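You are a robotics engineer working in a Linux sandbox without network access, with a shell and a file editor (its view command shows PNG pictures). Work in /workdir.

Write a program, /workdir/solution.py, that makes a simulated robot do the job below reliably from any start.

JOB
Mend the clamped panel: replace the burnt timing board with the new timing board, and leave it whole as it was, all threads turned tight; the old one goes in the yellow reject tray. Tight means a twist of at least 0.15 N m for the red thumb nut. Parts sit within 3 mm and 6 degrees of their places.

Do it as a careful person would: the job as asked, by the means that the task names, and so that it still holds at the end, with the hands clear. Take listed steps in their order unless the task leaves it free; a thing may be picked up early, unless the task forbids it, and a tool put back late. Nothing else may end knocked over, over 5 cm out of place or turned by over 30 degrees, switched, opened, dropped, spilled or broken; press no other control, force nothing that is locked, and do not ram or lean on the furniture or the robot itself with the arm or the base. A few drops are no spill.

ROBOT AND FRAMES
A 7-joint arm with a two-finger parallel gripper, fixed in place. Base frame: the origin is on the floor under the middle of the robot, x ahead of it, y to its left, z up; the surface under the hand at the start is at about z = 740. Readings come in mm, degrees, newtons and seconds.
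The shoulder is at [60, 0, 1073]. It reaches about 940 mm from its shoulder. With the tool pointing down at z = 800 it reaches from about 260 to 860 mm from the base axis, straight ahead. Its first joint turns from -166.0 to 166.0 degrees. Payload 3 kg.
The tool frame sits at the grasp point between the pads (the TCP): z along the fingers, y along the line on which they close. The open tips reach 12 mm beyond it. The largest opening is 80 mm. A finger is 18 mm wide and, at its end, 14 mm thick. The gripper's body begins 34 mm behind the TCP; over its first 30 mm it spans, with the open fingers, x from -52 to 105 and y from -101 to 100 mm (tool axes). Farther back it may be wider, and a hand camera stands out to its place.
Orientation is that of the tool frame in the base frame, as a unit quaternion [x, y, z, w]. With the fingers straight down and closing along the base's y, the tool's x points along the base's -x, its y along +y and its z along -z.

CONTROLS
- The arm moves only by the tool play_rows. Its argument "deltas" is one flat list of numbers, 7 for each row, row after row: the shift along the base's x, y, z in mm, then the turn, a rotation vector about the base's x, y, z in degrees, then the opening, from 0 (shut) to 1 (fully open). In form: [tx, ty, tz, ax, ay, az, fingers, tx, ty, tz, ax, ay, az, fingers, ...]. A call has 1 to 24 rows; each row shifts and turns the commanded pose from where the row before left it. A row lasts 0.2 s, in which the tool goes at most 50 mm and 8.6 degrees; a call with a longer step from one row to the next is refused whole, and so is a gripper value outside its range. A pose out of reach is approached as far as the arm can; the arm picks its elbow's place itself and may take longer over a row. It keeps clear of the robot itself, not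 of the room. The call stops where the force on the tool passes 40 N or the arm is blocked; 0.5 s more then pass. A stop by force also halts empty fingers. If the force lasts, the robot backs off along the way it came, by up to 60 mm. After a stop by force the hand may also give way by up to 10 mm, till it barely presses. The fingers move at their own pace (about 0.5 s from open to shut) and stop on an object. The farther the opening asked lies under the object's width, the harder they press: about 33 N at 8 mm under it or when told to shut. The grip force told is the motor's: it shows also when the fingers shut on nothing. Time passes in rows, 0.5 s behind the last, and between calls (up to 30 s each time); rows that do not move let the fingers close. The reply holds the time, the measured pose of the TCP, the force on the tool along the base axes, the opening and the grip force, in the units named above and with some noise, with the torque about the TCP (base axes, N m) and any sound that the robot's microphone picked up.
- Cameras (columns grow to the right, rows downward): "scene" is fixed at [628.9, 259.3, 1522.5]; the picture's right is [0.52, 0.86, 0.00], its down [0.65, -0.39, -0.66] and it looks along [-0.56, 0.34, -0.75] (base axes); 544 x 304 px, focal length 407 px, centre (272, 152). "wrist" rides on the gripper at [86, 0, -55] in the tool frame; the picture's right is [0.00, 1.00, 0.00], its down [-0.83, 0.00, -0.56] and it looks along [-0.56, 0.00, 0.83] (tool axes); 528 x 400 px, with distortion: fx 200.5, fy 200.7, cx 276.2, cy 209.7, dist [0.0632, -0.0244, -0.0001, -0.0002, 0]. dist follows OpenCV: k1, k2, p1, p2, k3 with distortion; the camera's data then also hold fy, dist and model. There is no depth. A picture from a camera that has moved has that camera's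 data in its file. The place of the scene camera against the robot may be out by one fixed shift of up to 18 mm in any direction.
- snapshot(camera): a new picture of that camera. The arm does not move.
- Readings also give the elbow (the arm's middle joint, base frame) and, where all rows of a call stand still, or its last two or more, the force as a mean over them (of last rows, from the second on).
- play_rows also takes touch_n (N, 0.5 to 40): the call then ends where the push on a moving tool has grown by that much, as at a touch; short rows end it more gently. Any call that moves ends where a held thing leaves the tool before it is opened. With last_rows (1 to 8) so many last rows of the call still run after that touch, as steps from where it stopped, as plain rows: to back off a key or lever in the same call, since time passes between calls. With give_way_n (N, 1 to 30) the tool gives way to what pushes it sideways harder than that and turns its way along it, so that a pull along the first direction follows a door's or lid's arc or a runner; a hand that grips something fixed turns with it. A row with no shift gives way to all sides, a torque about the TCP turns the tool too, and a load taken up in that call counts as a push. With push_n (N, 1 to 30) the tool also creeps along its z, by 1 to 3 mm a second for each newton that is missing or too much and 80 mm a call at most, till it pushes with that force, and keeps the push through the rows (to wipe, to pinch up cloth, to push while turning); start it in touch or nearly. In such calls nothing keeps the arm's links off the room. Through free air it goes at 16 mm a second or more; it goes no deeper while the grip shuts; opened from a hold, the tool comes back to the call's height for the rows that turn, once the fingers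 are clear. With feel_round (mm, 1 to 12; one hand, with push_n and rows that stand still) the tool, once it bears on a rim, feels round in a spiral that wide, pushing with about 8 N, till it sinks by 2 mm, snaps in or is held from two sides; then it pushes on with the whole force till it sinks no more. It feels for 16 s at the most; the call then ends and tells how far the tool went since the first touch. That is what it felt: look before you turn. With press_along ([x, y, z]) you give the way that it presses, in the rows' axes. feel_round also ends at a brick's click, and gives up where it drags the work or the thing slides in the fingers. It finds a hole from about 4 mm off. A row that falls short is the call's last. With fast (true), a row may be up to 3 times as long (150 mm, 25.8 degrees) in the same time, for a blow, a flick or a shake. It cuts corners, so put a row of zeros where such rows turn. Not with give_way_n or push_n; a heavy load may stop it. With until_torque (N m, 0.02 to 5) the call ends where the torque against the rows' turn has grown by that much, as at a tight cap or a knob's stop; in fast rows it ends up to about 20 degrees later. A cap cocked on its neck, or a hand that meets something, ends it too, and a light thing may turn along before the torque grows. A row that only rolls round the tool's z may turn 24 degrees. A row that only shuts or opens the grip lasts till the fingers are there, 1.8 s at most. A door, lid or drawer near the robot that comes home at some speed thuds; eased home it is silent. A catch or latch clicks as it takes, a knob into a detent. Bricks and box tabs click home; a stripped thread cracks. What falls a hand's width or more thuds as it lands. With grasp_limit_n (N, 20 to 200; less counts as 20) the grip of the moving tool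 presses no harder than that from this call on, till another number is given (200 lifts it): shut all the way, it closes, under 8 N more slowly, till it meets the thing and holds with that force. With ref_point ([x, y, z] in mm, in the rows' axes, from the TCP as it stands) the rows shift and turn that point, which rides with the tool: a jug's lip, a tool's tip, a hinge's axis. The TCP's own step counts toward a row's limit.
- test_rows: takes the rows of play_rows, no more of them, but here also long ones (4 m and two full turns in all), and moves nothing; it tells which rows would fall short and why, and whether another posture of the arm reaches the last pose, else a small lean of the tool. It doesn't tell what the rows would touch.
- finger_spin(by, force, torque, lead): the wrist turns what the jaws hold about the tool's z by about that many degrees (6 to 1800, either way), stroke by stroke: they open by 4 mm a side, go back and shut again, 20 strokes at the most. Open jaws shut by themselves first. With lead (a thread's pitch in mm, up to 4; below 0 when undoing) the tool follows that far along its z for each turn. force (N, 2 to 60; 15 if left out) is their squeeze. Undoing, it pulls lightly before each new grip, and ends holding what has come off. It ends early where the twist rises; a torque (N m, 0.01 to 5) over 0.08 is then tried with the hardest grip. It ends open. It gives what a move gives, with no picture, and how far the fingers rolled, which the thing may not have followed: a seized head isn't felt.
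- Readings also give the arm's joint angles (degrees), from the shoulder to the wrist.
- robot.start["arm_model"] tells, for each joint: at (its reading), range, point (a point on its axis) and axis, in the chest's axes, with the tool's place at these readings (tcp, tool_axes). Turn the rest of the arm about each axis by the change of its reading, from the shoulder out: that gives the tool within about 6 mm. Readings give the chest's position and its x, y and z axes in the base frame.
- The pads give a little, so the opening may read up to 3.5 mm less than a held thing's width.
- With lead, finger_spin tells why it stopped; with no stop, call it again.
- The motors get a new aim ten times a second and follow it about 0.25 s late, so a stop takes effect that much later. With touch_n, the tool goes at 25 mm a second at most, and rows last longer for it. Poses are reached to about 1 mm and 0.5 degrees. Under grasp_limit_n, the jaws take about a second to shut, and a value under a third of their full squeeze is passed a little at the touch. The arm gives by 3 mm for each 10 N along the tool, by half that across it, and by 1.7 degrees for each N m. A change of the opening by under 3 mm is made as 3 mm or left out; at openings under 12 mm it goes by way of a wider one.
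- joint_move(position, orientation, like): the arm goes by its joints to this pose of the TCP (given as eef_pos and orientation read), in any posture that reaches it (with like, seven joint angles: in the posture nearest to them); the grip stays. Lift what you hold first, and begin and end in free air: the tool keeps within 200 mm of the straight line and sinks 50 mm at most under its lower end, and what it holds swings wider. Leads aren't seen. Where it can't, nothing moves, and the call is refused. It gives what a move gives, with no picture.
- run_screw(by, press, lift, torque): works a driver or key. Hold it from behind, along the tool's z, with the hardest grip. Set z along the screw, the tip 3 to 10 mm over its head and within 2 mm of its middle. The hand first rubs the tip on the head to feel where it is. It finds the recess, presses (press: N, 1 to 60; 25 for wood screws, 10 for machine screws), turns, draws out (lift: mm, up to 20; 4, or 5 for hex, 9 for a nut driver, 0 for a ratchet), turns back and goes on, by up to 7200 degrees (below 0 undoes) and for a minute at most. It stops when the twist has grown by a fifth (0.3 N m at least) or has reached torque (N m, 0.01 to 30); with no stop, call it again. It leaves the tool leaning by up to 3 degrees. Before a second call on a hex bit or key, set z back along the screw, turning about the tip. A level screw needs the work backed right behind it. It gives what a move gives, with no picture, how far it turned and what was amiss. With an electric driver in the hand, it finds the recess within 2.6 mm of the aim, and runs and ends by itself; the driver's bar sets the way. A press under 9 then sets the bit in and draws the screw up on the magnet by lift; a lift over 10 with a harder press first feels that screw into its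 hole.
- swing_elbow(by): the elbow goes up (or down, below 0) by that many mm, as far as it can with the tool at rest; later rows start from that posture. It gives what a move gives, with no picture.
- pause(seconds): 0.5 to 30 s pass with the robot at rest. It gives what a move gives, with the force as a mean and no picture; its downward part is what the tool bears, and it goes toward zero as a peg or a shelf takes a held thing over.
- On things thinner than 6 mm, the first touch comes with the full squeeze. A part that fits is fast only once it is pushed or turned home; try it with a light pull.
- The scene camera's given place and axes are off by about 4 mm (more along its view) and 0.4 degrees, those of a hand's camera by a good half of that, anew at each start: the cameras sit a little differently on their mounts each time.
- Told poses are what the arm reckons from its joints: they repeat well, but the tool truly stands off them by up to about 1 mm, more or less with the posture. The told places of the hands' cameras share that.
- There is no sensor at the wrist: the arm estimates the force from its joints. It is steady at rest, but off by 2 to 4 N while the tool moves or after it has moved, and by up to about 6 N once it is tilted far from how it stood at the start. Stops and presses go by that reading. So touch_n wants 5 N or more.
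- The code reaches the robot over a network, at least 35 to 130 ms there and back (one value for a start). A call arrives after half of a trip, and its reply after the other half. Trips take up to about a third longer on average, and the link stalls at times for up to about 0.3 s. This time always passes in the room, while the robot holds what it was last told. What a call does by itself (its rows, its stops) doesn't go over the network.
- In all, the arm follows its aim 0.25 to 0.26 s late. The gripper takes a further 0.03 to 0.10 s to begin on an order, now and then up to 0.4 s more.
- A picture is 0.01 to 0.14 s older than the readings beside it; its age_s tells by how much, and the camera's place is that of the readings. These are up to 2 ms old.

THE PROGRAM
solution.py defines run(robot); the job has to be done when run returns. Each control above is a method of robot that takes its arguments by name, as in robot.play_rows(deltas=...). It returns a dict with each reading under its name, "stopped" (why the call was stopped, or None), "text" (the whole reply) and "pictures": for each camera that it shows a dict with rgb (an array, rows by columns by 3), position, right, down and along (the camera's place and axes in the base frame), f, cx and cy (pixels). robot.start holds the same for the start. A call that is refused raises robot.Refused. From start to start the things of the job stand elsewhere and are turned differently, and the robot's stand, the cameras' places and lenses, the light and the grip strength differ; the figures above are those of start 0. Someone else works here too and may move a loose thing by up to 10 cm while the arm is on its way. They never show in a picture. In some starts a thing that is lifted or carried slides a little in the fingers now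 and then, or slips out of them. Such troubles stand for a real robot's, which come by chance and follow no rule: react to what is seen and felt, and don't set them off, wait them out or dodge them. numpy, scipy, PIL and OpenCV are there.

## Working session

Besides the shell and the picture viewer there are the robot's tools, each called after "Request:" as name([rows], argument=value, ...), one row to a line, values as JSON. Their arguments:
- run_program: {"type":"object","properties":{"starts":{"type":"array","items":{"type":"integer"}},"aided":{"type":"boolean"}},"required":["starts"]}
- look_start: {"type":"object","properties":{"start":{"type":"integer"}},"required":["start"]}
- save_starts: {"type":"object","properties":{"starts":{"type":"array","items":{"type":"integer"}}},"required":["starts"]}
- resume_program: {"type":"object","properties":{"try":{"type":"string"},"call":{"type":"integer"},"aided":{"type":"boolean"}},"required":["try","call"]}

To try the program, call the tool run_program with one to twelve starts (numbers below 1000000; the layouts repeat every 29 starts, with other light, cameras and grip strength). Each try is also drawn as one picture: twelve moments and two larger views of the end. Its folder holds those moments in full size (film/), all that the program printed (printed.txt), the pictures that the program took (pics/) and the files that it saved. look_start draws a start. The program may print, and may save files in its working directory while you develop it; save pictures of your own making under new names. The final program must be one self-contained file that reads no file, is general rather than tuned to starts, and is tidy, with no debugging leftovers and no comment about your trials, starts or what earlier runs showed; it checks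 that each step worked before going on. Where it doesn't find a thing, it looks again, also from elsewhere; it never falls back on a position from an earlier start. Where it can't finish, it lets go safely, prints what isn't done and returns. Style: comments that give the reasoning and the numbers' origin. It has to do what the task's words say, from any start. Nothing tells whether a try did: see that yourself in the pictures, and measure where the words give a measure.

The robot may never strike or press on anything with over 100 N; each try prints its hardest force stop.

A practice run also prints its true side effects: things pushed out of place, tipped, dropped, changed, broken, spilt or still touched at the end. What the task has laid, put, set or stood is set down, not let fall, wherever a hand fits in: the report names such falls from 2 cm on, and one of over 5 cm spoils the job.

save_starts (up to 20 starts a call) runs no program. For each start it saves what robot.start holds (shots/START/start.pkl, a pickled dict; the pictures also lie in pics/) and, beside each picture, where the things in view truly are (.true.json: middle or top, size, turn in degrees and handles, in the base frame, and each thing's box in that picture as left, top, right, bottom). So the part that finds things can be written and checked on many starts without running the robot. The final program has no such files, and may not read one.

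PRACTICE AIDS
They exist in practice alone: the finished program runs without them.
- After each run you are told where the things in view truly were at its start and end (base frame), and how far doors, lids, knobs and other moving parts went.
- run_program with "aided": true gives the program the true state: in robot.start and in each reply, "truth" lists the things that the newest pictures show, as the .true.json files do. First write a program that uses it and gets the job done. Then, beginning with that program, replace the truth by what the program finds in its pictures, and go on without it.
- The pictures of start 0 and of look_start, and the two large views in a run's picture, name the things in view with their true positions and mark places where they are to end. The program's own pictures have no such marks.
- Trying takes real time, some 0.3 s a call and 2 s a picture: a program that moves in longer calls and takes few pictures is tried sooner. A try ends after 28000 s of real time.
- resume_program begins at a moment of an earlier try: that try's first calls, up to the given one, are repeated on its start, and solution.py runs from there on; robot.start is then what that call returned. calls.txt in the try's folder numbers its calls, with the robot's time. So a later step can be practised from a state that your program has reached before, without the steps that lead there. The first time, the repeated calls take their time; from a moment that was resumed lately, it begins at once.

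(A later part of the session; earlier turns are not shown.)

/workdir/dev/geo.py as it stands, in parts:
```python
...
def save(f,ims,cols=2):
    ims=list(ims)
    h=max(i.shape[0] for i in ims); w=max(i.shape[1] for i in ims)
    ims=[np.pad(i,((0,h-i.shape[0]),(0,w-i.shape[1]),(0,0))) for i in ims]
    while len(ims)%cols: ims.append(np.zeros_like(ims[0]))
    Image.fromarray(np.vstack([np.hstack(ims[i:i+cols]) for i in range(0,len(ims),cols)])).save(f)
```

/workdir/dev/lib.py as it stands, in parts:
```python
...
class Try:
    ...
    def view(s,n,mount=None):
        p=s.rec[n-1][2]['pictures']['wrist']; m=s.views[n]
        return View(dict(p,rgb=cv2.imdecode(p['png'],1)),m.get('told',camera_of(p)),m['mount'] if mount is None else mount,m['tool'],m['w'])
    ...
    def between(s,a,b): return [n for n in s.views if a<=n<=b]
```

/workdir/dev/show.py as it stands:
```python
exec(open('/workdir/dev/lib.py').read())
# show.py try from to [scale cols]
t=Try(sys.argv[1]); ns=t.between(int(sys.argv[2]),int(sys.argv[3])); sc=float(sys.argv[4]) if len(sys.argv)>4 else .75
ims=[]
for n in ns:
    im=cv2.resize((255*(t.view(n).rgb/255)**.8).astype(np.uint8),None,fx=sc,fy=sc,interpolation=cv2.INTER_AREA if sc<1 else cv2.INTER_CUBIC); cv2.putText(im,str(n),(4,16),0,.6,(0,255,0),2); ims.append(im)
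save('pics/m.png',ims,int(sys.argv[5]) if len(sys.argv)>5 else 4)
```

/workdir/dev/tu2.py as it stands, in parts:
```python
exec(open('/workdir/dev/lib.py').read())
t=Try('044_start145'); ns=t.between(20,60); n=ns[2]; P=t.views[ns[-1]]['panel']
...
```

Request:
run_program(starts=[207,209,215,204,206,208,210,212], aided=true)

```text
start 207: the program ran to its end; ended at 991 s after 621 calls; force stops 0; side effects: none; picture: runs/051_start207/film.png
truly, at the start (base frame, mm): new timing board middle [175.0, 417.0, 761.0], turned -18.0 degrees; shield cover middle [30.0, 591.0, 789.0], turned 0.0 degrees; amber cable link middle [0.0, 573.0, 780.0], turned 0.0 degrees; amber cable link middle [60.0, 573.0, 780.0], turned 0.0 degrees; red thumb nut middle [-17.0, 613.0, 797.0], turned 0.0 degrees; red thumb nut middle [77.0, 613.0, 797.0], turned 0.0 degrees; yellow reject tray top [270.0, 633.0, 744.0], turned 180.0 degrees; board rest middle [175.0, 417.0, 749.0], turned -18.0 degrees; yellow reject tray middle [270.0, 633.0, 751.0], turned 0.0 degrees
truly, at the end (base frame, mm): shield cover middle [30.0, 591.0, 789.0], turned 0.0 degrees; amber cable link middle [0.0, 573.0, 780.0], turned 0.0 degrees; amber cable link middle [60.0, 573.0, 780.0], turned 0.0 degrees; red thumb nut middle [-17.0, 613.0, 797.0], turned 102.0 degrees; red thumb nut middle [77.0, 613.0, 797.0], turned 108.0 degrees; burnt timing board middle [270.0, 632.0, 747.0], turned 90.0 degrees; yellow reject tray top [270.0, 633.0, 744.0], turned 180.0 degrees; yellow reject tray middle [270.0, 633.0, 751.0], turned 0.0 degrees; timing board leaflet middle [122.0, 874.0, 873.0], turned -13.0 degrees; board rest middle [175.0, 417.0, 749.0], turned -18.0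 degrees; clear lens middle [-188.0, 668.0, 755.0], turned 180.0 degrees; clear lens middle [-188.0, 713.0, 755.0], turned 180.0 degrees; push rivet middle [-188.0, 758.0, 751.0], turned 180.0 degrees; clear lens middle [-232.0, 668.0, 755.0], turned 180.0 degrees; corner guide middle [-188.0, 803.0, 760.0], turned 0.0 degrees; clear lens middle [-232.0, 713.0, 755.0], turned 180.0 degrees
truly, parts that move: small brown carton left bottom flap turns from 90 (shut) to 0 (open) degrees: 0 at the start, 0 to 0 on the way, 0 at the end; small brown carton left wall turns from 90 (shut) to 0 (open) degrees: 2 at the start, 2 to 2 on the way, 2 at the end; small brown carton left top flap turns from 90 (shut) to 0 (open) degrees: 0 at the start, 0 to 0 on the way, 0 at the end; small brown carton front bottom flap turns from 90 (shut) to 0 (open) degrees: 0 at the start, 0 to 0 on the way, 0 at the end; small brown carton front top flap turns from 90 (shut) to 0 (open) degrees: 0 at the start, 0 to 0 on the way, 0 at the end
[93] While trying to take off the right thumb nut: it slipped out of the fingers.
[113] While trying to take off the right thumb nut: the right thumb nut lay the wrong way up.
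[203] While trying to take off the left thumb nut: it slipped out of the fingers.
[234] While trying to take off the shield cover: it slipped out of the fingers.
[281] While trying to take off the left cable link: it slipped out of the fingers.
[302] While trying to lay the burnt board in the reject tray: it slipped out of the fingers.
[341] While trying to fit the new timing board: it slipped out of the fingers.
[420] While trying to put the shield cover on: it slipped out of the fingers.
[456] While trying to tighten the left thumb nut: it slipped out of the fingers.
[541] While trying to tighten the right thumb nut: it slipped out of the fingers.
end

start 209: the program ran to its end; ended at 888 s after 555 calls; force stops 0; side effects: none; picture: runs/051_start209/film.png
truly, at the start (base frame, mm): new timing board middle [330.0, 550.0, 761.0], turned -6.0 degrees; shield cover middle [80.0, 691.0, 789.0], turned 0.0 degrees; amber cable link middle [50.0, 673.0, 780.0], turned 0.0 degrees; amber cable link middle [110.0, 673.0, 780.0], turned 0.0 degrees; red thumb nut middle [33.0, 713.0, 797.0], turned 0.0 degrees; red thumb nut middle [127.0, 713.0, 797.0], turned 0.0 degrees; yellow reject tray top [320.0, 733.0, 744.0], turned -180.0 degrees; clear lens middle [-138.0, 768.0, 755.0], turned -180.0 degrees; clear lens middle [-182.0, 768.0, 755.0], turned -180.0 degrees; clear lens middle [-226.0, 768.0, 755.0], turned -180.0 degrees
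truly, at the end (base frame, mm): shield cover middle [80.0, 691.0, 789.0], turned 0.0 degrees; amber cable link middle [50.0, 673.0, 780.0], turned 0.0 degrees; amber cable link middle [110.0, 673.0, 780.0], turned 0.0 degrees; red thumb nut middle [33.0, 713.0, 797.0], turned 46.0 degrees; red thumb nut middle [127.0, 713.0, 797.0], turned 56.0 degrees; burnt timing board middle [319.0, 733.0, 747.0], turned 90.0 degrees; yellow reject tray top [320.0, 733.0, 744.0], turned -180.0 degrees; yellow reject tray middle [320.0, 733.0, 751.0], turned 0.0 degrees; timing board leaflet middle [194.0, 975.0, 873.0], turned -5.0 degrees; board rest middle [330.0, 550.0, 749.0], turned -6.0 degrees; clear lens middle [-138.0, 768.0, 755.0], turned -180.0 degrees; clear lens middle [-138.0, 813.0, 755.0], turned -180.0 degrees; push rivet middle [-138.0, 858.0, 751.0], turned -180.0 degrees; clear lens middle [-182.0, 768.0, 755.0], turned -180.0 degrees; corner guide middle [-138.0, 903.0, 760.0], turned 0.0 degrees; clear lens middle [-182.0, 813.0, 755.0], turned -180.0 degrees
truly, parts that move: small brown carton left bottom flap turns from 90 (shut) to 0 (open) degrees: 0 at the start, 0 to 0 on the way, 0 at the end; small brown carton left wall turns from 90 (shut) to 0 (open) degrees: 2 at the start, 2 to 2 on the way, 2 at the end; small brown carton left top flap turns from 90 (shut) to 0 (open) degrees: 0 at the start, 0 to 0 on the way, 0 at the end; small brown carton front top flap turns from 90 (shut) to 0 (open) degrees: 0 at the start, 0 to 0 on the way, 0 at the end; small brown carton front bottom flap turns from 90 (shut) to 0 (open) degrees: 0 at the start, 0 to 0 on the way, 0 at the end; small brown carton back wall turns from 90 (shut) to 0 (open) degrees: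 178 at the start, 178 to 178 on the way, 178 at the end
[167] While trying to take off the left thumb nut: it slipped out of the fingers.
[231] While trying to take off the left cable link: it slipped out of the fingers.
[264] While trying to lay the burnt board in the reject tray: it slipped out of the fingers.
[321] While trying to plug in the left cable link: it slipped out of the fingers.
[375] While trying to put the shield cover on: it slipped out of the fingers.
[480] While trying to tighten the right thumb nut: it slipped out of the fingers.
end

start 215: the program ran to its end; ended at 821 s after 470 calls; force stops 1, the hardest at 40 N; side effects: none; picture: runs/051_start215/film.png
truly, at the start (base frame, mm): new timing board middle [250.0, 462.0, 761.0], turned -9.0 degrees; shield cover middle [80.0, 641.0, 789.0], turned 0.0 degrees; amber cable link middle [50.0, 623.0, 780.0], turned 0.0 degrees; amber cable link middle [110.0, 623.0, 780.0], turned 0.0 degrees; red thumb nut middle [33.0, 663.0, 797.0], turned 0.0 degrees; red thumb nut middle [127.0, 663.0, 797.0], turned 0.0 degrees; burnt timing board middle [80.0, 653.0, 775.0], turned 0.0 degrees; yellow reject tray top [320.0, 683.0, 744.0], turned -180.0 degrees; clear lens middle [-226.0, 718.0, 755.0], turned -180.0 degrees; clear lens middle [-182.0, 718.0, 755.0], turned -180.0 degrees
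truly, at the end (base frame, mm): new timing board middle [80.0, 653.0, 775.0], turned 0.0 degrees; shield cover middle [7.0, 502.0, 755.0], turned 0.0 degrees; amber cable link middle [50.0, 623.0, 780.0], turned 0.0 degrees; amber cable link middle [110.0, 596.0, 773.0], turned -31.0 degrees; red thumb nut middle [-19.0, 436.0, 747.0], turned 8.0 degrees; red thumb nut middle [41.0, 437.0, 747.0], turned -43.0 degrees; burnt timing board middle [319.0, 683.0, 747.0], turned 89.0 degrees; yellow reject tray top [320.0, 683.0, 744.0], turned -180.0 degrees; board rest middle [250.0, 462.0, 749.0], turned -9.0 degrees; yellow reject tray middle [320.0, 683.0, 751.0], turned 0.0 degrees; clear lens middle [-138.0, 718.0, 755.0], turned -180.0 degrees; timing board leaflet middle [225.0, 893.0, 873.0], turned -2.0 degrees; clear lens middle [-138.0, 763.0, 755.0], turned -180.0 degrees; clear lens middle [-182.0, 763.0, 755.0], turned -180.0 degrees; corner guide middle [-138.0, 853.0, 760.0], turned 0.0 degrees; pink parts mat middle [-182.0, 808.0, 745.0], turned 0.0 degrees
truly, parts that move: small brown carton left bottom flap turns from 90 (shut) to 0 (open) degrees: 0 at the start, 0 to 0 on the way, 0 at the end; small brown carton left wall turns from 90 (shut) to 0 (open) degrees: 2 at the start, 2 to 2 on the way, 2 at the end; small brown carton left top flap turns from 90 (shut) to 0 (open) degrees: 0 at the start, 0 to 0 on the way, 0 at the end; small brown carton front bottom flap turns from 90 (shut) to 0 (open) degrees: 0 at the start, 0 to 0 on the way, 0 at the end; small brown carton front top flap turns from 90 (shut) to 0 (open) degrees: 0 at the start, 0 to 0 on the way, 0 at the end
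[175] While trying to take off the left thumb nut: it slipped out of the fingers.
[238] While trying to take off the left cable link: it slipped out of the fingers.
[258] While trying to lay the burnt board in the reject tray: it slipped out of the fingers.
[336] While trying to plug in the right cable link: it slipped out of the fingers.
[348] While trying to plug in the right cable link: the fingers came down on something.
[366] While trying to plug in the right cable link: the fingers came down on something.
[380] While trying to plug in the right cable link: the fingers came down on something.
[395] While trying to plug in the right cable link: the fingers came down on something.
[411] While trying to plug in the right cable link: the fingers came down on something.
[426] While trying to plug in the right cable link: the fingers came down on something.
[439] While trying to plug in the right cable link: the fingers came down on something.
[452] While trying to plug in the right cable link: the fingers came down on something.
[467] While trying to plug in the right cable link: the fingers came down on something.
[469] Stopped: it went wrong ten times. Not done: plug in the right cable link; put the shield cover on; tighten the left thumb nut; tighten the right thumb nut.
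end

start 204: the program ran to its end; ended at 1044 s after 640 calls; force stops 0; side effects: none; picture: runs/051_start204/film.png
truly, at the start (base frame, mm): new timing board middle [563.0, 180.0, 761.0], turned -70.0 degrees; shield cover middle [439.0, 468.0, 789.0], turned -45.0 degrees; amber cable link middle [405.0, 476.0, 780.0], turned -45.0 degrees; amber cable link middle [448.0, 433.0, 780.0], turned -45.0 degrees; red thumb nut middle [421.0, 516.0, 797.0], turned -45.0 degrees; red thumb nut middle [488.0, 450.0, 797.0], turned -45.0 degrees; yellow reject tray top [639.0, 327.0, 744.0], turned 135.0 degrees
truly, at the end (base frame, mm): shield cover middle [439.0, 468.0, 789.0], turned -45.0 degrees; amber cable link middle [405.0, 476.0, 780.0], turned -45.0 degrees; amber cable link middle [448.0, 433.0, 780.0], turned -45.0 degrees; red thumb nut middle [421.0, 516.0, 797.0], turned -11.0 degrees; red thumb nut middle [488.0, 450.0, 797.0], turned 77.0 degrees; burnt timing board middle [639.0, 328.0, 747.0], turned 45.0 degrees; yellow reject tray top [639.0, 327.0, 744.0], turned 135.0 degrees; timing board leaflet middle [697.0, 566.0, 873.0], turned -46.0 degrees; yellow reject tray middle [639.0, 327.0, 751.0], turned -45.0 degrees; clear lens middle [339.0, 676.0, 755.0], turned 135.0 degrees; clear lens middle [371.0, 708.0, 755.0], turned 135.0 degrees; board rest middle [563.0, 180.0, 749.0], turned -70.0 degrees; push rivet middle [403.0, 740.0, 751.0], turned 135.0 degrees; corner guide middle [435.0, 771.0, 760.0], turned -45.0 degrees; push rivet middle [372.0, 771.0, 751.0], turned 135.0 degrees; pink parts mat middle [372.0, 771.0, 745.0], turned -45.0 degrees
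truly, parts that move: small brown carton left bottom flap turns from 90 (shut) to 0 (open) degrees: 0 at the start, 0 to 0 on the way, 0 at the end; small brown carton left wall turns from 90 (shut) to 0 (open) degrees: 2 at the start, 2 to 2 on the way, 2 at the end; small brown carton left top flap turns from 90 (shut) to 0 (open) degrees: 0 at the start, 0 to 0 on the way, 0 at the end; small brown carton front bottom flap turns from 90 (shut) to 0 (open) degrees: 0 at the start, 0 to 0 on the way, 0 at the end; small brown carton front top flap turns from 90 (shut) to 0 (open) degrees: 0 at the start, 0 to 0 on the way, 0 at the end
[92] While trying to take off the right thumb nut: it slipped out of the fingers.
[197] While trying to take off the shield cover: it slipped out of the fingers.
[216] While trying to take off the right cable link: it slipped out of the fingers.
[236] While trying to take off the right cable link: the right cable link lay the wrong way up.
[256] While trying to take off the right cable link: the right cable link lay the wrong way up.
[324] While trying to fit the new timing board: it slipped out of the fingers.
[360] While trying to plug in the left cable link: it slipped out of the fingers.
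[430] While trying to tighten the left thumb nut: it slipped out of the fingers.
[526] While trying to tighten the right thumb nut: the fingers came down on something.
[541] While trying to tighten the right thumb nut: it slipped out of the fingers.
[562] While trying to tighten the right thumb nut: the right thumb nut lay the wrong way up.
end

start 206: the program ran to its end; ended at 1027 s after 622 calls; force stops 1, the hardest at 40 N; side effects: none; picture: runs/051_start206/film.png
truly, at the start (base frame, mm): new timing board middle [364.0, 433.0, 761.0], turned 0.0 degrees; shield cover middle [180.0, 591.0, 789.0], turned 0.0 degrees; amber cable link middle [150.0, 573.0, 780.0], turned 0.0 degrees; amber cable link middle [210.0, 573.0, 780.0], turned 0.0 degrees; red thumb nut middle [133.0, 613.0, 797.0], turned 0.0 degrees; red thumb nut middle [227.0, 613.0, 797.0], turned 0.0 degrees; yellow reject tray top [420.0, 633.0, 744.0], turned 180.0 degrees; board rest middle [364.0, 433.0, 749.0], turned 0.0 degrees
truly, at the end (base frame, mm): shield cover middle [180.0, 592.0, 789.0], turned 0.0 degrees; amber cable link middle [150.0, 573.0, 780.0], turned 0.0 degrees; amber cable link middle [210.0, 573.0, 780.0], turned 0.0 degrees; red thumb nut middle [133.0, 613.0, 797.0], turned 91.0 degrees; red thumb nut middle [227.0, 613.0, 797.0], turned 101.0 degrees; burnt timing board middle [420.0, 633.0, 747.0], turned 90.0 degrees; yellow reject tray top [420.0, 633.0, 744.0], turned 180.0 degrees; yellow reject tray middle [420.0, 633.0, 751.0], turned 0.0 degrees; timing board leaflet middle [325.0, 877.0, 873.0], turned -3.0 degrees; board rest middle [364.0, 433.0, 749.0], turned 0.0 degrees; clear lens middle [-38.0, 668.0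, 755.0], turned 180.0 degrees; clear lens middle [-38.0, 713.0, 755.0], turned 180.0 degrees; push rivet middle [-38.0, 758.0, 751.0], turned 180.0 degrees; clear lens middle [-82.0, 668.0, 755.0], turned 180.0 degrees; corner guide middle [-38.0, 803.0, 760.0], turned 0.0 degrees; clear lens middle [-82.0, 713.0, 755.0], turned 180.0 degrees
truly, parts that move: small brown carton left bottom flap turns from 90 (shut) to 0 (open) degrees: 0 at the start, 0 to 0 on the way, 0 at the end; small brown carton left wall turns from 90 (shut) to 0 (open) degrees: 2 at the start, 2 to 2 on the way, 2 at the end; small brown carton left top flap turns from 90 (shut) to 0 (open) degrees: 0 at the start, 0 to 0 on the way, 0 at the end; small brown carton front bottom flap turns from 90 (shut) to 0 (open) degrees: 0 at the start, 0 to 0 on the way, 0 at the end; small brown carton front top flap turns from 90 (shut) to 0 (open) degrees: 0 at the start, 0 to 0 on the way, 0 at the end
[170] While trying to take off the left thumb nut: it slipped out of the fingers.
[191] While trying to take off the left thumb nut: the left thumb nut lay the wrong way up.
[212] While trying to take off the left thumb nut: the left thumb nut lay the wrong way up.
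[245] While trying to take off the shield cover: it slipped out of the fingers.
[278] While trying to take off the left cable link: it slipped out of the fingers.
[318] While trying to fit the new timing board: it slipped out of the fingers.
[351] While trying to plug in the left cable link: it slipped out of the fingers.
[388] While trying to plug in the right cable link: it slipped out of the fingers.
[402] While trying to plug in the right cable link: the right cable link has to be laid down and taken squarely.
[454] While trying to tighten the left thumb nut: it slipped out of the fingers.
[546] While trying to tighten the right thumb nut: it slipped out of the fingers.
end

start 208: the program ran to its end; ended at 1011 s after 633 calls; force stops 0; side effects: none; picture: runs/051_start208/film.png
truly, at the start (base frame, mm): new timing board middle [361.0, 222.0, 761.0], turned -41.0 degrees; shield cover middle [404.0, 432.0, 789.0], turned -45.0 degrees; amber cable link middle [370.0, 441.0, 780.0], turned -45.0 degrees; amber cable link middle [412.0, 398.0, 780.0], turned -45.0 degrees; red thumb nut middle [386.0, 481.0, 797.0], turned -45.0 degrees; red thumb nut middle [453.0, 414.0, 797.0], turned -45.0 degrees; yellow reject tray top [603.0, 292.0, 744.0], turned 135.0 degrees; board rest middle [361.0, 222.0, 749.0], turned -41.0 degrees; yellow reject tray middle [603.0, 292.0, 751.0], turned -45.0 degrees; small brown carton left bottom flap middle [617.0, 9.0, 748.0], turned to 0.0 degrees (shut 90.0, open 0.0)
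truly, at the end (base frame, mm): shield cover middle [404.0, 433.0, 789.0], turned -45.0 degrees; amber cable link middle [370.0, 441.0, 780.0], turned 135.0 degrees; amber cable link middle [412.0, 398.0, 780.0], turned 135.0 degrees; red thumb nut middle [386.0, 481.0, 797.0], turned 74.0 degrees; red thumb nut middle [453.0, 414.0, 797.0], turned 44.0 degrees; burnt timing board middle [602.0, 291.0, 747.0], turned 45.0 degrees; yellow reject tray top [603.0, 292.0, 744.0], turned 135.0 degrees; timing board leaflet middle [694.0, 507.0, 873.0], turned -45.0 degrees; yellow reject tray middle [603.0, 292.0, 751.0], turned -45.0 degrees; board rest middle [361.0, 222.0, 749.0], turned -41.0 degrees; clear lens middle [304.0, 641.0, 755.0], turned 135.0 degrees; clear lens middle [336.0, 672.0, 755.0], turned 135.0 degrees; push rivet middle [368.0, 704.0, 751.0], turned 135.0 degrees; clear lens middle [273.0, 672.0, 755.0], turned 135.0 degrees; corner guide middle [400.0, 736.0, 760.0], turned -45.0 degrees; clear lens middle [305.0, 704.0, 755.0], turned 135.0 degrees
truly, parts that move: small brown carton left bottom flap turns from 90 (shut) to 0 (open) degrees: 0 at the start, 0 to 0 on the way, 0 at the end; small brown carton left wall turns from 90 (shut) to 0 (open) degrees: 2 at the start, 2 to 2 on the way, 2 at the end; small brown carton left top flap turns from 90 (shut) to 0 (open) degrees: 0 at the start, 0 to 0 on the way, 0 at the end; small brown carton front bottom flap turns from 90 (shut) to 0 (open) degrees: 0 at the start, 0 to 0 on the way, 0 at the end; small brown carton front top flap turns from 90 (shut) to 0 (open) degrees: 0 at the start, 0 to 0 on the way, 0 at the end
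[166] While trying to take off the left thumb nut: it slipped out of the fingers.
[186] While trying to take off the left thumb nut: the left thumb nut lay the wrong way up.
[218] While trying to take off the shield cover: it slipped out of the fingers.
[266] While trying to take off the left cable link: it slipped out of the fingers.
[319] While trying to fit the new timing board: it slipped out of the fingers.
[336] While trying to plug in the left cable link: it slipped out of the fingers.
[369] While trying to plug in the right cable link: it slipped out of the fingers.
[382] While trying to plug in the right cable link: the fingers came down on something.
[395] While trying to plug in the right cable link: the fingers came down on something.
[420] While trying to plug in the right cable link: the right cable link lay the wrong way up.
[473] While trying to tighten the left thumb nut: it slipped out of the fingers.
[556] While trying to tighten the right thumb nut: it slipped out of the fingers.
end

start 210: the program ran to its end; ended at 710 s after 423 calls; force stops 0; side effects: none; picture: runs/051_start210/film.png
truly, at the start (base frame, mm): new timing board middle [271.0, 523.0, 761.0], turned 31.0 degrees; shield cover middle [30.0, 641.0, 789.0], turned 0.0 degrees; amber cable link middle [0.0, 623.0, 780.0], turned 0.0 degrees; amber cable link middle [60.0, 623.0, 780.0], turned 0.0 degrees; red thumb nut middle [-17.0, 663.0, 797.0], turned 0.0 degrees; red thumb nut middle [77.0, 663.0, 797.0], turned 0.0 degrees; yellow reject tray top [270.0, 683.0, 744.0], turned -180.0 degrees; small brown carton left bottom flap middle [480.0, 493.0, 748.0], turned to 0.0 degrees (shut 90.0, open 0.0); small brown carton front bottom flap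 middle [515.0, 489.0, 742.0], turned to 0.0 degrees (shut 90.0, open 0.0); small brown carton left wall middle [480.0, 573.0, 748.0], turned to 2.0 degrees (shut 90.0, open 0.0); board rest middle [271.0, 523.0, 749.0], turned 31.0 degrees; small brown carton middle [515.0, 573.0, 742.0], turned 0.0 degrees; small brown carton back bottom flap middle [665.0, 489.0, 751.0], turned to 0.0 degrees (shut 90.0, open 0.0); small brown carton left top flap middle [480.0, 653.0, 748.0], turned to 0.0 degrees (shut 90.0, open 0.0); small brown carton front top flap middle [515.0, 657.0, 742.0], turned to 0.0 degrees (shut 90.0, open 0.0); small brown carton back wall middle [665.0, 573.0, 751.0], turned to 178.0 degrees (shut 90.0, open 0.0)
truly, at the end (base frame, mm): new timing board middle [271.0, 523.0, 761.0], turned 31.0 degrees; shield cover middle [116.0, 480.0, 757.0], turned 92.0 degrees; amber cable link middle [72.0, 532.0, 755.0], turned -92.0 degrees; amber cable link middle [11.0, 498.0, 744.0], turned 0.0 degrees; red thumb nut middle [-69.0, 436.0, 747.0], turned 76.0 degrees; red thumb nut middle [-9.0, 437.0, 747.0], turned 139.0 degrees; burnt timing board middle [30.0, 654.0, 775.0], turned 0.0 degrees; yellow reject tray top [270.0, 683.0, 744.0], turned -180.0 degrees; timing board leaflet middle [148.0, 930.0, 873.0], turned 2.0 degrees; yellow reject tray middle [270.0, 683.0, 751.0], turned 0.0 degrees; board rest middle [271.0, 523.0, 749.0], turned 31.0 degrees; timing board box middle [465.0, 758.0, 754.0], turned 3.0 degrees; clear lens middle [-188.0, 763.0, 755.0], turned -180.0 degrees; push rivet middle [-188.0, 808.0, 751.0], turned -180.0 degrees; corner guide middle [-188.0, 853.0, 760.0], turned 0.0 degrees; clear lens middle [-188.0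, 718.0, 755.0], turned -180.0 degrees
truly, parts that move: small brown carton left bottom flap turns from 90 (shut) to 0 (open) degrees: 0 at the start, 0 to 0 on the way, 0 at the end; small brown carton front bottom flap turns from 90 (shut) to 0 (open) degrees: 0 at the start, 0 to 0 on the way, 0 at the end; small brown carton left wall turns from 90 (shut) to 0 (open) degrees: 2 at the start, 2 to 2 on the way, 2 at the end; small brown carton back bottom flap turns from 90 (shut) to 0 (open) degrees: 0 at the start, 0 to 0 on the way, 0 at the end; small brown carton left top flap turns from 90 (shut) to 0 (open) degrees: 0 at the start, 0 to 0 on the way, 0 at the end; small brown carton front top flap turns from 90 (shut) to 0 (open) degrees: 0 at the start, 0 to 0 on the way, 0 at the end; small brown carton back wall turns from 90 (shut) to 0 (open) degrees: 178 at the start, 178 to 178 on the way, 178 at the end
[94] While trying to take off the right thumb nut: it slipped out of the fingers.
[188] While trying to take off the left thumb nut: it slipped out of the fingers.
[252] While trying to take off the left cable link: it slipped out of the fingers.
[269] While trying to take off the left cable link: the fingers came down on something.
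[282] While trying to take off the left cable link: the left cable link has moved.
[322] While trying to take off the left cable link: the left cable link has moved.
[343] While trying to take off the left cable link: it slipped out of the fingers.
[354] While trying to take off the left cable link: the left cable link has moved.
[365] While trying to take off the left cable link: the left cable link has moved.
[386] While trying to take off the left cable link: the fingers shut at 26 mm.
[398] While trying to take off the left cable link: the left cable link has moved.
[423] Stopped: the left cable link wasn't found. Not done: take off the left cable link; lay the burnt board in the reject tray; fit the new timing board; plug in the left cable link; plug in the right cable link; put the shield cover on; tighten the left thumb nut; tighten the right thumb nut.
end

start 212: the program ran to its end; ended at 1168 s after 737 calls; force stops 0; side effects: none; picture: runs/051_start212/film.png
truly, at the start (base frame, mm): new timing board middle [399.0, 568.0, 761.0], turned 20.0 degrees; shield cover middle [130.0, 691.0, 789.0], turned 0.0 degrees; red thumb nut middle [83.0, 713.0, 797.0], turned 0.0 degrees; red thumb nut middle [177.0, 713.0, 797.0], turned 0.0 degrees; yellow reject tray top [370.0, 733.0, 744.0], turned -180.0 degrees; board rest middle [399.0, 568.0, 749.0], turned 20.0 degrees; yellow reject tray middle [370.0, 733.0, 751.0], turned 0.0 degrees
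truly, at the end (base frame, mm): shield cover middle [131.0, 692.0, 789.0], turned 0.0 degrees; red thumb nut middle [83.0, 713.0, 797.0], turned -103.0 degrees; red thumb nut middle [177.0, 713.0, 797.0], turned -176.0 degrees; burnt timing board middle [370.0, 733.0, 747.0], turned 90.0 degrees; yellow reject tray top [370.0, 733.0, 744.0], turned -180.0 degrees; yellow reject tray middle [370.0, 733.0, 751.0], turned 0.0 degrees; timing board leaflet middle [253.0, 1007.0, 873.0], turned -13.0 degrees; clear lens middle [-88.0, 768.0, 755.0], turned -180.0 degrees; board rest middle [399.0, 568.0, 749.0], turned 20.0 degrees; clear lens middle [-88.0, 813.0, 755.0], turned -180.0 degrees; push rivet middle [-88.0, 858.0, 751.0], turned -180.0 degrees; clear lens middle [-132.0, 768.0, 755.0], turned -180.0 degrees; corner guide middle [-88.0, 903.0, 760.0], turned 0.0 degrees; clear lens middle [-132.0, 813.0, 755.0], turned -180.0 degrees; push rivet middle [-132.0, 858.0, 751.0], turned -180.0 degrees; pink parts mat middle [-132.0, 858.0, 745.0], turned 0.0 degrees
truly, parts that move: small brown carton left bottom flap turns from 90 (shut) to 0 (open) degrees: 0 at the start, 0 to 0 on the way, 0 at the end; small brown carton left wall turns from 90 (shut) to 0 (open) degrees: 2 at the start, 2 to 2 on the way, 2 at the end; small brown carton left top flap turns from 90 (shut) to 0 (open) degrees: 0 at the start, 0 to 0 on the way, 0 at the end; small brown carton front bottom flap turns from 90 (shut) to 0 (open) degrees: 0 at the start, 0 to 0 on the way, 0 at the end; small brown carton front top flap turns from 90 (shut) to 0 (open) degrees: 0 at the start, 0 to 0 on the way, 0 at the end; small brown carton back bottom flap turns from 90 (shut) to 0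 (open) degrees: 0 at the start, 0 to 0 on the way, 0 at the end
[95] While trying to take off the right thumb nut: it slipped out of the fingers.
[116] While trying to take off the right thumb nut: the right thumb nut lay the wrong way up.
[206] While trying to take off the left thumb nut: it slipped out of the fingers.
[240] While trying to take off the shield cover: it slipped out of the fingers.
[273] While trying to take off the right cable link: it slipped out of the fingers.
[287] While trying to take off the right cable link: the fingers came down on something.
[301] While trying to take off the right cable link: the fingers came down on something.
[336] While trying to take off the left cable link: it slipped out of the fingers.
[352] While trying to take off the left cable link: the fingers came down on something.
[448] While trying to plug in the right cable link: it slipped out of the fingers.
[485] While trying to put the shield cover on: it slipped out of the fingers.
[522] While trying to tighten the left thumb nut: it slipped out of the fingers.
[540] While trying to tighten the left thumb nut: the left thumb nut lay the wrong way up.
[558] While trying to tighten the left thumb nut: the left thumb nut lay the wrong way up.
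[647] While trying to tighten the right thumb nut: it slipped out of the fingers.
end
```

```bash
cd /workdir; for s in 215 206; do grep -v "      fit" runs/051_start$s/log.txt | grep -B3 -A2 "passed\|40 N\|force on" | cut -c1-230 | head -12; done; echo; grep -v "      fit" runs/051_start215/log.txt | awk -F'[][ ]' '$2>=334 && $2<=396' | grep -E "located|feel|While|settled" | cut -c1-170; grep TRUTH runs/051_start21{5,0}/log.txt; python dev/show.py 051_start215 338 348 1 3; cp pics/m.png pics/m1.png
```

```text
[316 532s] lined up; tool home [ 49.21 623.74 791.54   0.34   0.04]
[317 533s]    settled [ 0.1 -0.  -0.  -0.3 -0.   0. ] j3 36.9
[318 536s]    feel short -0.7 p [ 48.7 623.5 790.8] F [-0.8, -0.9, 1.4]
[319 540s]    . {'touch_n': 22} p [48.6, 623.2, 788.8] F [-1.6, -2.8, 1.4] Tz -0.05 w 30.1 stopped in row 22: the force on the tool changed by as much as was ask ['heard: snap'] 
[323 545s] located left cable link [-30.23 -39.49  35.1    0.34   0.42] | est-true [-0.76  0.39  0.52] true yaw 0.0 tilt 0
[323 545s] >>> Done: plug in the left cable link
--
[459 806s] located right cable link [ 30.64 -64.93  28.62 -30.88  36.56] | est-true [-1.01 -0.    0.19] true yaw -31.0 tilt 38
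[461 810s] located right cable link [ 30.54 -64.6   28.69 -30.85  36.62] | est-true [-1.11  0.32  0.26] true yaw -31.0 tilt 38
[465 815s]    settled [-0.3  0.5 -0.  -0.1  0.2  0.3] j3 -13.8
[466 817s]    . {'touch_n': 7.0} p [108.8, 595.1, 790.9] F [0.5, -1.5, 0.2] Tz 0.24 w 34.0 stopped in row 4: the force on the tool passed its limit at 40 N (the  [] 
[467 818s]    feel short 3.3 p [108.9 595.4 790.9] F [-0.3, -1.7, 0.3]
[225 368s]    settled [-0.2  0.5 -0.3  0.  -0.2  0. ] j3 6.8
[226 369s]    feel short -0.0 p [241.9 474.1 755.1] F [0.0, 0.0, 1.4]
[228 370s] holds left thumb nut g 0  tilt 0 w 23.6 in [-0.3  0.  15.5] sight [-1.5  0.  14.6 -0.   0.3] TRUE in hand [ 0.1 -0.1  7. ] yaw 70 tilt 0
[231 379s]    . {'touch_n': 7.0} p [80.5, 385.7, 754.5] F [0.5, -0.3, 0.8] Tz 0.01 w 23.6 stopped in row 11: the force on the tool passed its limit at 40 N (the [] 
[231 379s]    feel short -1.7 p [ 80.5 385.7 754.5] F [0.5, -0.3, 0.8]
[233 381s] >>> Done: take off the left thumb nut
--
[368 605s] lined up; tool home [149.45 572.58 790.38   0.11   0.13]
[369 606s]    settled [ 0.3 -0.3  0.2 -0.  -0.1 -0.2] j3 36.4
[370 608s]    feel short 1.1 p [149.4 573.  791.5] F [1.1, -0.9, 3.4]
[371 612s]    . {'touch_n': 22} p [149.8, 572.8, 790.3] F [0.8, -0.3, 3.7] Tz -0.17 w 30.1 stopped in row 20: the force on the tool changed by as much as was ask ['heard: snap'] 
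[375 617s] located left cable link [-30.   -39.87  35.04   0.1    0.48] | est-true [-0.35 -0.35 -0.08] true yaw 0.0 tilt 0

[336 562s] >>> While trying to plug in the right cable link: it slipped out of the fingers.
[341 572s] located right cable link [ 30.81 -65.13  28.12 148.8   36.39] | est-true [-0.86 -0.17 -0.31] true yaw -31.0 tilt 38
[343 577s] located right cable link [ 30.95 -64.77  28.62 149.06  36.65] | est-true [-0.71  0.16  0.18] true yaw -31.0 tilt 38
[346 582s]    settled [-0.1  0.4 -0.4  0.3 -0.1  0.1] j3 28.0
[348 584s]    feel short 4.8 p [104.  587.3 788.3] F [-0.1, -3.2, 2.1]
[348 584s] >>> While trying to plug in the right cable link: the fingers came down on something.
[355 599s] located right cable link [ 31.05 -64.97  28.33 -31.08  36.6 ] | est-true [-0.61 -0.03 -0.11] true yaw -31.0 tilt 38
[357 603s] located right cable link [ 31.03 -64.53  28.37 -30.9   36.66] | est-true [-0.63  0.4  -0.07] true yaw -31.0 tilt 38
[364 610s]    settled [ 0.5 -0.7 -0.5 -0.1  0.  -0.1] j3 13.6
[366 613s]    feel short 4.0 p [109.  595.1 790.8] F [0.2, -0.2, 0.3]
[366 613s] >>> While trying to plug in the right cable link: the fingers came down on something.
[373 631s] located right cable link [ 30.99 -64.93  28.42 -31.09  36.61] | est-true [-0.67  0.   -0.02] true yaw -31.0 tilt 38
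[375 635s] located right cable link [ 31.07 -64.63  28.64 -30.96  36.64] | est-true [-0.58  0.3   0.2 ] true yaw -31.0 tilt 38
[378 640s]    settled [-0.1 -0.3 -0.2  0.3 -0.3  0.1] j3 2.4
[380 642s]    feel short 5.7 p [103.5 586.2 788.1] F [1.1, -0.7, 2.2]
[380 642s] >>> While trying to plug in the right cable link: the fingers came down on something.
[387 660s] located right cable link [ 31.02 -65.05  28.45 -31.08  36.52] | est-true [-0.65 -0.11  0.02] true yaw -31.0 tilt 38
[389 664s] located right cable link [ 30.9  -64.83  28.57 -31.04  36.55] | est-true [-0.76  0.11  0.13] true yaw -31.0 tilt 38
[393 669s]    settled [ 0.4 -0.4 -0.4 -0.1  0.1  0.1] j3 -22.6
[395 672s]    feel short 3.4 p [108.6 595.7 791. ] F [0.3, -5.2, 10.4]
[395 672s] >>> While trying to plug in the right cable link: the fingers came down on something.
runs/051_start215/log.txt:[467 818s] TRUTH [('board', [1.0, -10.0, 34.0], 0), ('cover', [-73.0, -161.0, 14.0], 3), (' link', [-30.0, -40.0, 39.0], 0), (' link', [30.0, -67.0, 32.0], 38), ('b nut', [-100.0, -226.0, 6.0], 0), ('b nut', [-40.0, -226.0, 6.0], 0), ('board', [240.0, 18.0, 6.0], 0)]
runs/051_start210/log.txt:[421 705s] TRUTH [('board', [241.0, -141.0, 21.0], 0), ('cover', [86.0, -183.0, 16.0], 4), (' link', [42.0, -131.0, 15.0], 90), (' link', [-19.0, -164.0, 3.0], 0), ('b nut', [-100.0, -226.0, 6.0], 0), ('b nut', [-40.0, -225.0, 6.0], 0), ('board', [0.0, -8.0, 35.0], 0), ('d box', [436.0, 93.0, 14.0], 0)]
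```

View /workdir/pics/m1.png

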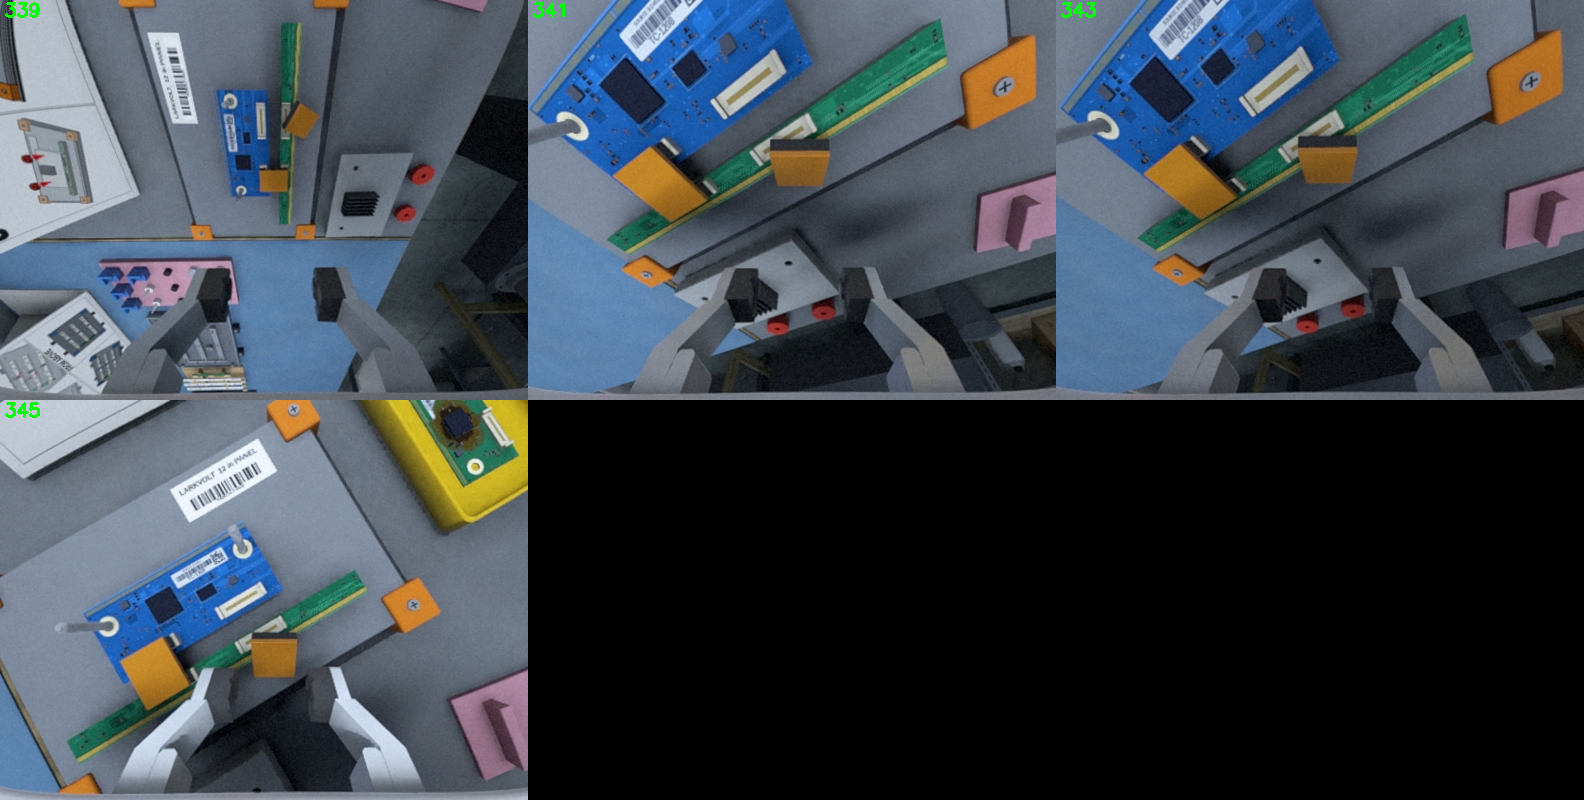

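```bash
cd /workdir; grep -v "      fit" runs/051_start210/log.txt | awk -F'[][ ]' '$2>=250 && $2<=400' | grep -E "located|While|holds" | sed 's/  */ /g; s/While trying to take off the left cable link//' | cut -c1-150; python - <<'EOF'
exec(open('/workdir/dev/lib.py').read())
t=Try('051_start210'); ims=[]
for n in t.between(255,283)[1::2][:6]:
    im=cv2.resize((255*(t.view(n).rgb/255)**.8).astype(np.uint8),None,fx=.9,fy=.9,interpolation=cv2.INTER_AREA); cv2.putText(im,str(n),(4,16),0,.6,(0,255,0),2); ims.append(im)
save('pics/m.png',ims,3)
EOF
```

```text
[250 402s] holds left cable link g 0 tilt 0 w 30.1 in [-0.2 0.1 15.1] sight [-0.3 0.1 15.2 0.3 0.9] TRUE in hand [ 0.9 -0.4 9.8] yaw -1 tilt 0
[252 407s] >>> : it slipped out of the fingers.
[259 422s] located left cable link [ -25.68 -119.96 10.39 0.21 46.91] | est-true [-0.58 -0.42 -1.04] true yaw -180.0 tilt 49
[263 429s] located left cable link [ -25.55 -119.98 10.47 0.3 46.9 ] | est-true [-0.45 -0.44 -0.96] true yaw -180.0 tilt 49
[269 437s] >>> : the fingers came down on something.
[276 450s] located left cable link [ -24.44 -123.57 18.01 93.47 11.76] | est-true [ 3.21 -8.16 16.24] true yaw -180.0 tilt 49
[280 457s] located left cable link [ -24.13 -123.74 18.54 93.51 11.58] | est-true [ 3.53 -8.21 16.78] true yaw -180.0 tilt 49
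[282 459s] >>> : the left cable link has moved.
[289 471s] located left cable link [ -25.52 -119.96 11.05 0.14 46.77] | est-true [-0.42 -0.42 -0.37] true yaw -180.0 tilt 49
[293 479s] located left cable link [ -25.75 -120.14 10.91 0.27 47.09] | est-true [-0.66 -0.59 -0.53] true yaw -180.0 tilt 49
[297 484s] located shield cover [ -74.4 -138.27 0.07 0.21 1.22] | est-true [ 0.05 -0.6 1.2 ] true yaw 0.0 tilt 3
[304 490s] holds shield cover g 0 tilt 0 w 29.5 in [-13.1 0.1 30.1] sight [-13.1 0.1 30.1 -90.1 2.6] TRUE in hand [ 9. -0.6 16.3] yaw 90 tilt 3
[320 525s] located left cable link [ 38.77 -129.11 9.71 -177.76 21.59] | est-true [-1.68 3.9 7.28] true yaw -90.0 tilt 90
[322 528s] >>> : the left cable link has moved.
[327 536s] located left cable link [ 38.23 -130.12 8.83 -178.06 21.48] | est-true [-2.25 2.88 6.41] true yaw -90.0 tilt 90
[331 544s] located left cable link [ 37.95 -130.63 8.42 -178.92 21.74] | est-true [-2.39 2.31 5.97] true yaw -90.0 tilt 90
[335 552s] located right cable link [ 18.11 -163.98 -0.44 -0.11 0.97] | est-true [-0.61 -0.53 0.62] true yaw 0.0 tilt 0
[341 558s] holds right cable link g 0 tilt 0 w 30.1 in [ 0.5 -0.4 15.6] sight [-1.8 -0.4 15.6 -1.9 2.5] TRUE in hand [ 0.6 0. 11. ] yaw 0 tilt 1
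[343 564s] >>> : it slipped out of the fingers.
[348 573s] located right cable link [ -19.63 -164.24 -0.41 0.46 1.37] | est-true [-0.38 0.02 0.67] true yaw 0.0 tilt 0
[352 583s] located left cable link [ 38.16 -130.43 8.55 -178.37 21.62] | est-true [-2.24 2.53 6.11] true yaw -90.0 tilt 90
[354 585s] >>> : the left cable link has moved.
[359 593s] located left cable link [ 30.43 -126.92 -0.95 179.69 23.41] | est-true [-8.27 2.09 -3.53] true yaw -90.0 tilt 90
[363 602s] located left cable link [ 30.17 -129.89 -1.81 -179.64 23.44] | est-true [-8.51 -0.83 -4.39] true yaw -90.0 tilt 90
[365 604s] >>> : the left cable link has moved.
[372 614s] located left cable link [ 23.67 -128.31 -1.42 0.13 23.29] | est-true [-15.03 0.8 -3.99] true yaw -90.0 tilt 90
[378 625s] located left cable link [ 35.25 -134.04 -0.81 -177.68 15.26] | est-true [-5.81 -2.41 -2.78] true yaw -90.0 tilt 90
[386 634s] >>> : the fingers shut at 26 mm.
[392 643s] located left cable link [ 34.42 -134.24 3.7 179.44 14.47] | est-true [-4.18 -3.09 1.78] true yaw -92.0 tilt 90
[396 652s] located left cable link [ 34.15 -134.1 3.28 178.97 14.83] | est-true [-4.36 -2.98 1.34] true yaw -92.0 tilt 90
[398 654s] >>> : the left cable link has moved.
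```

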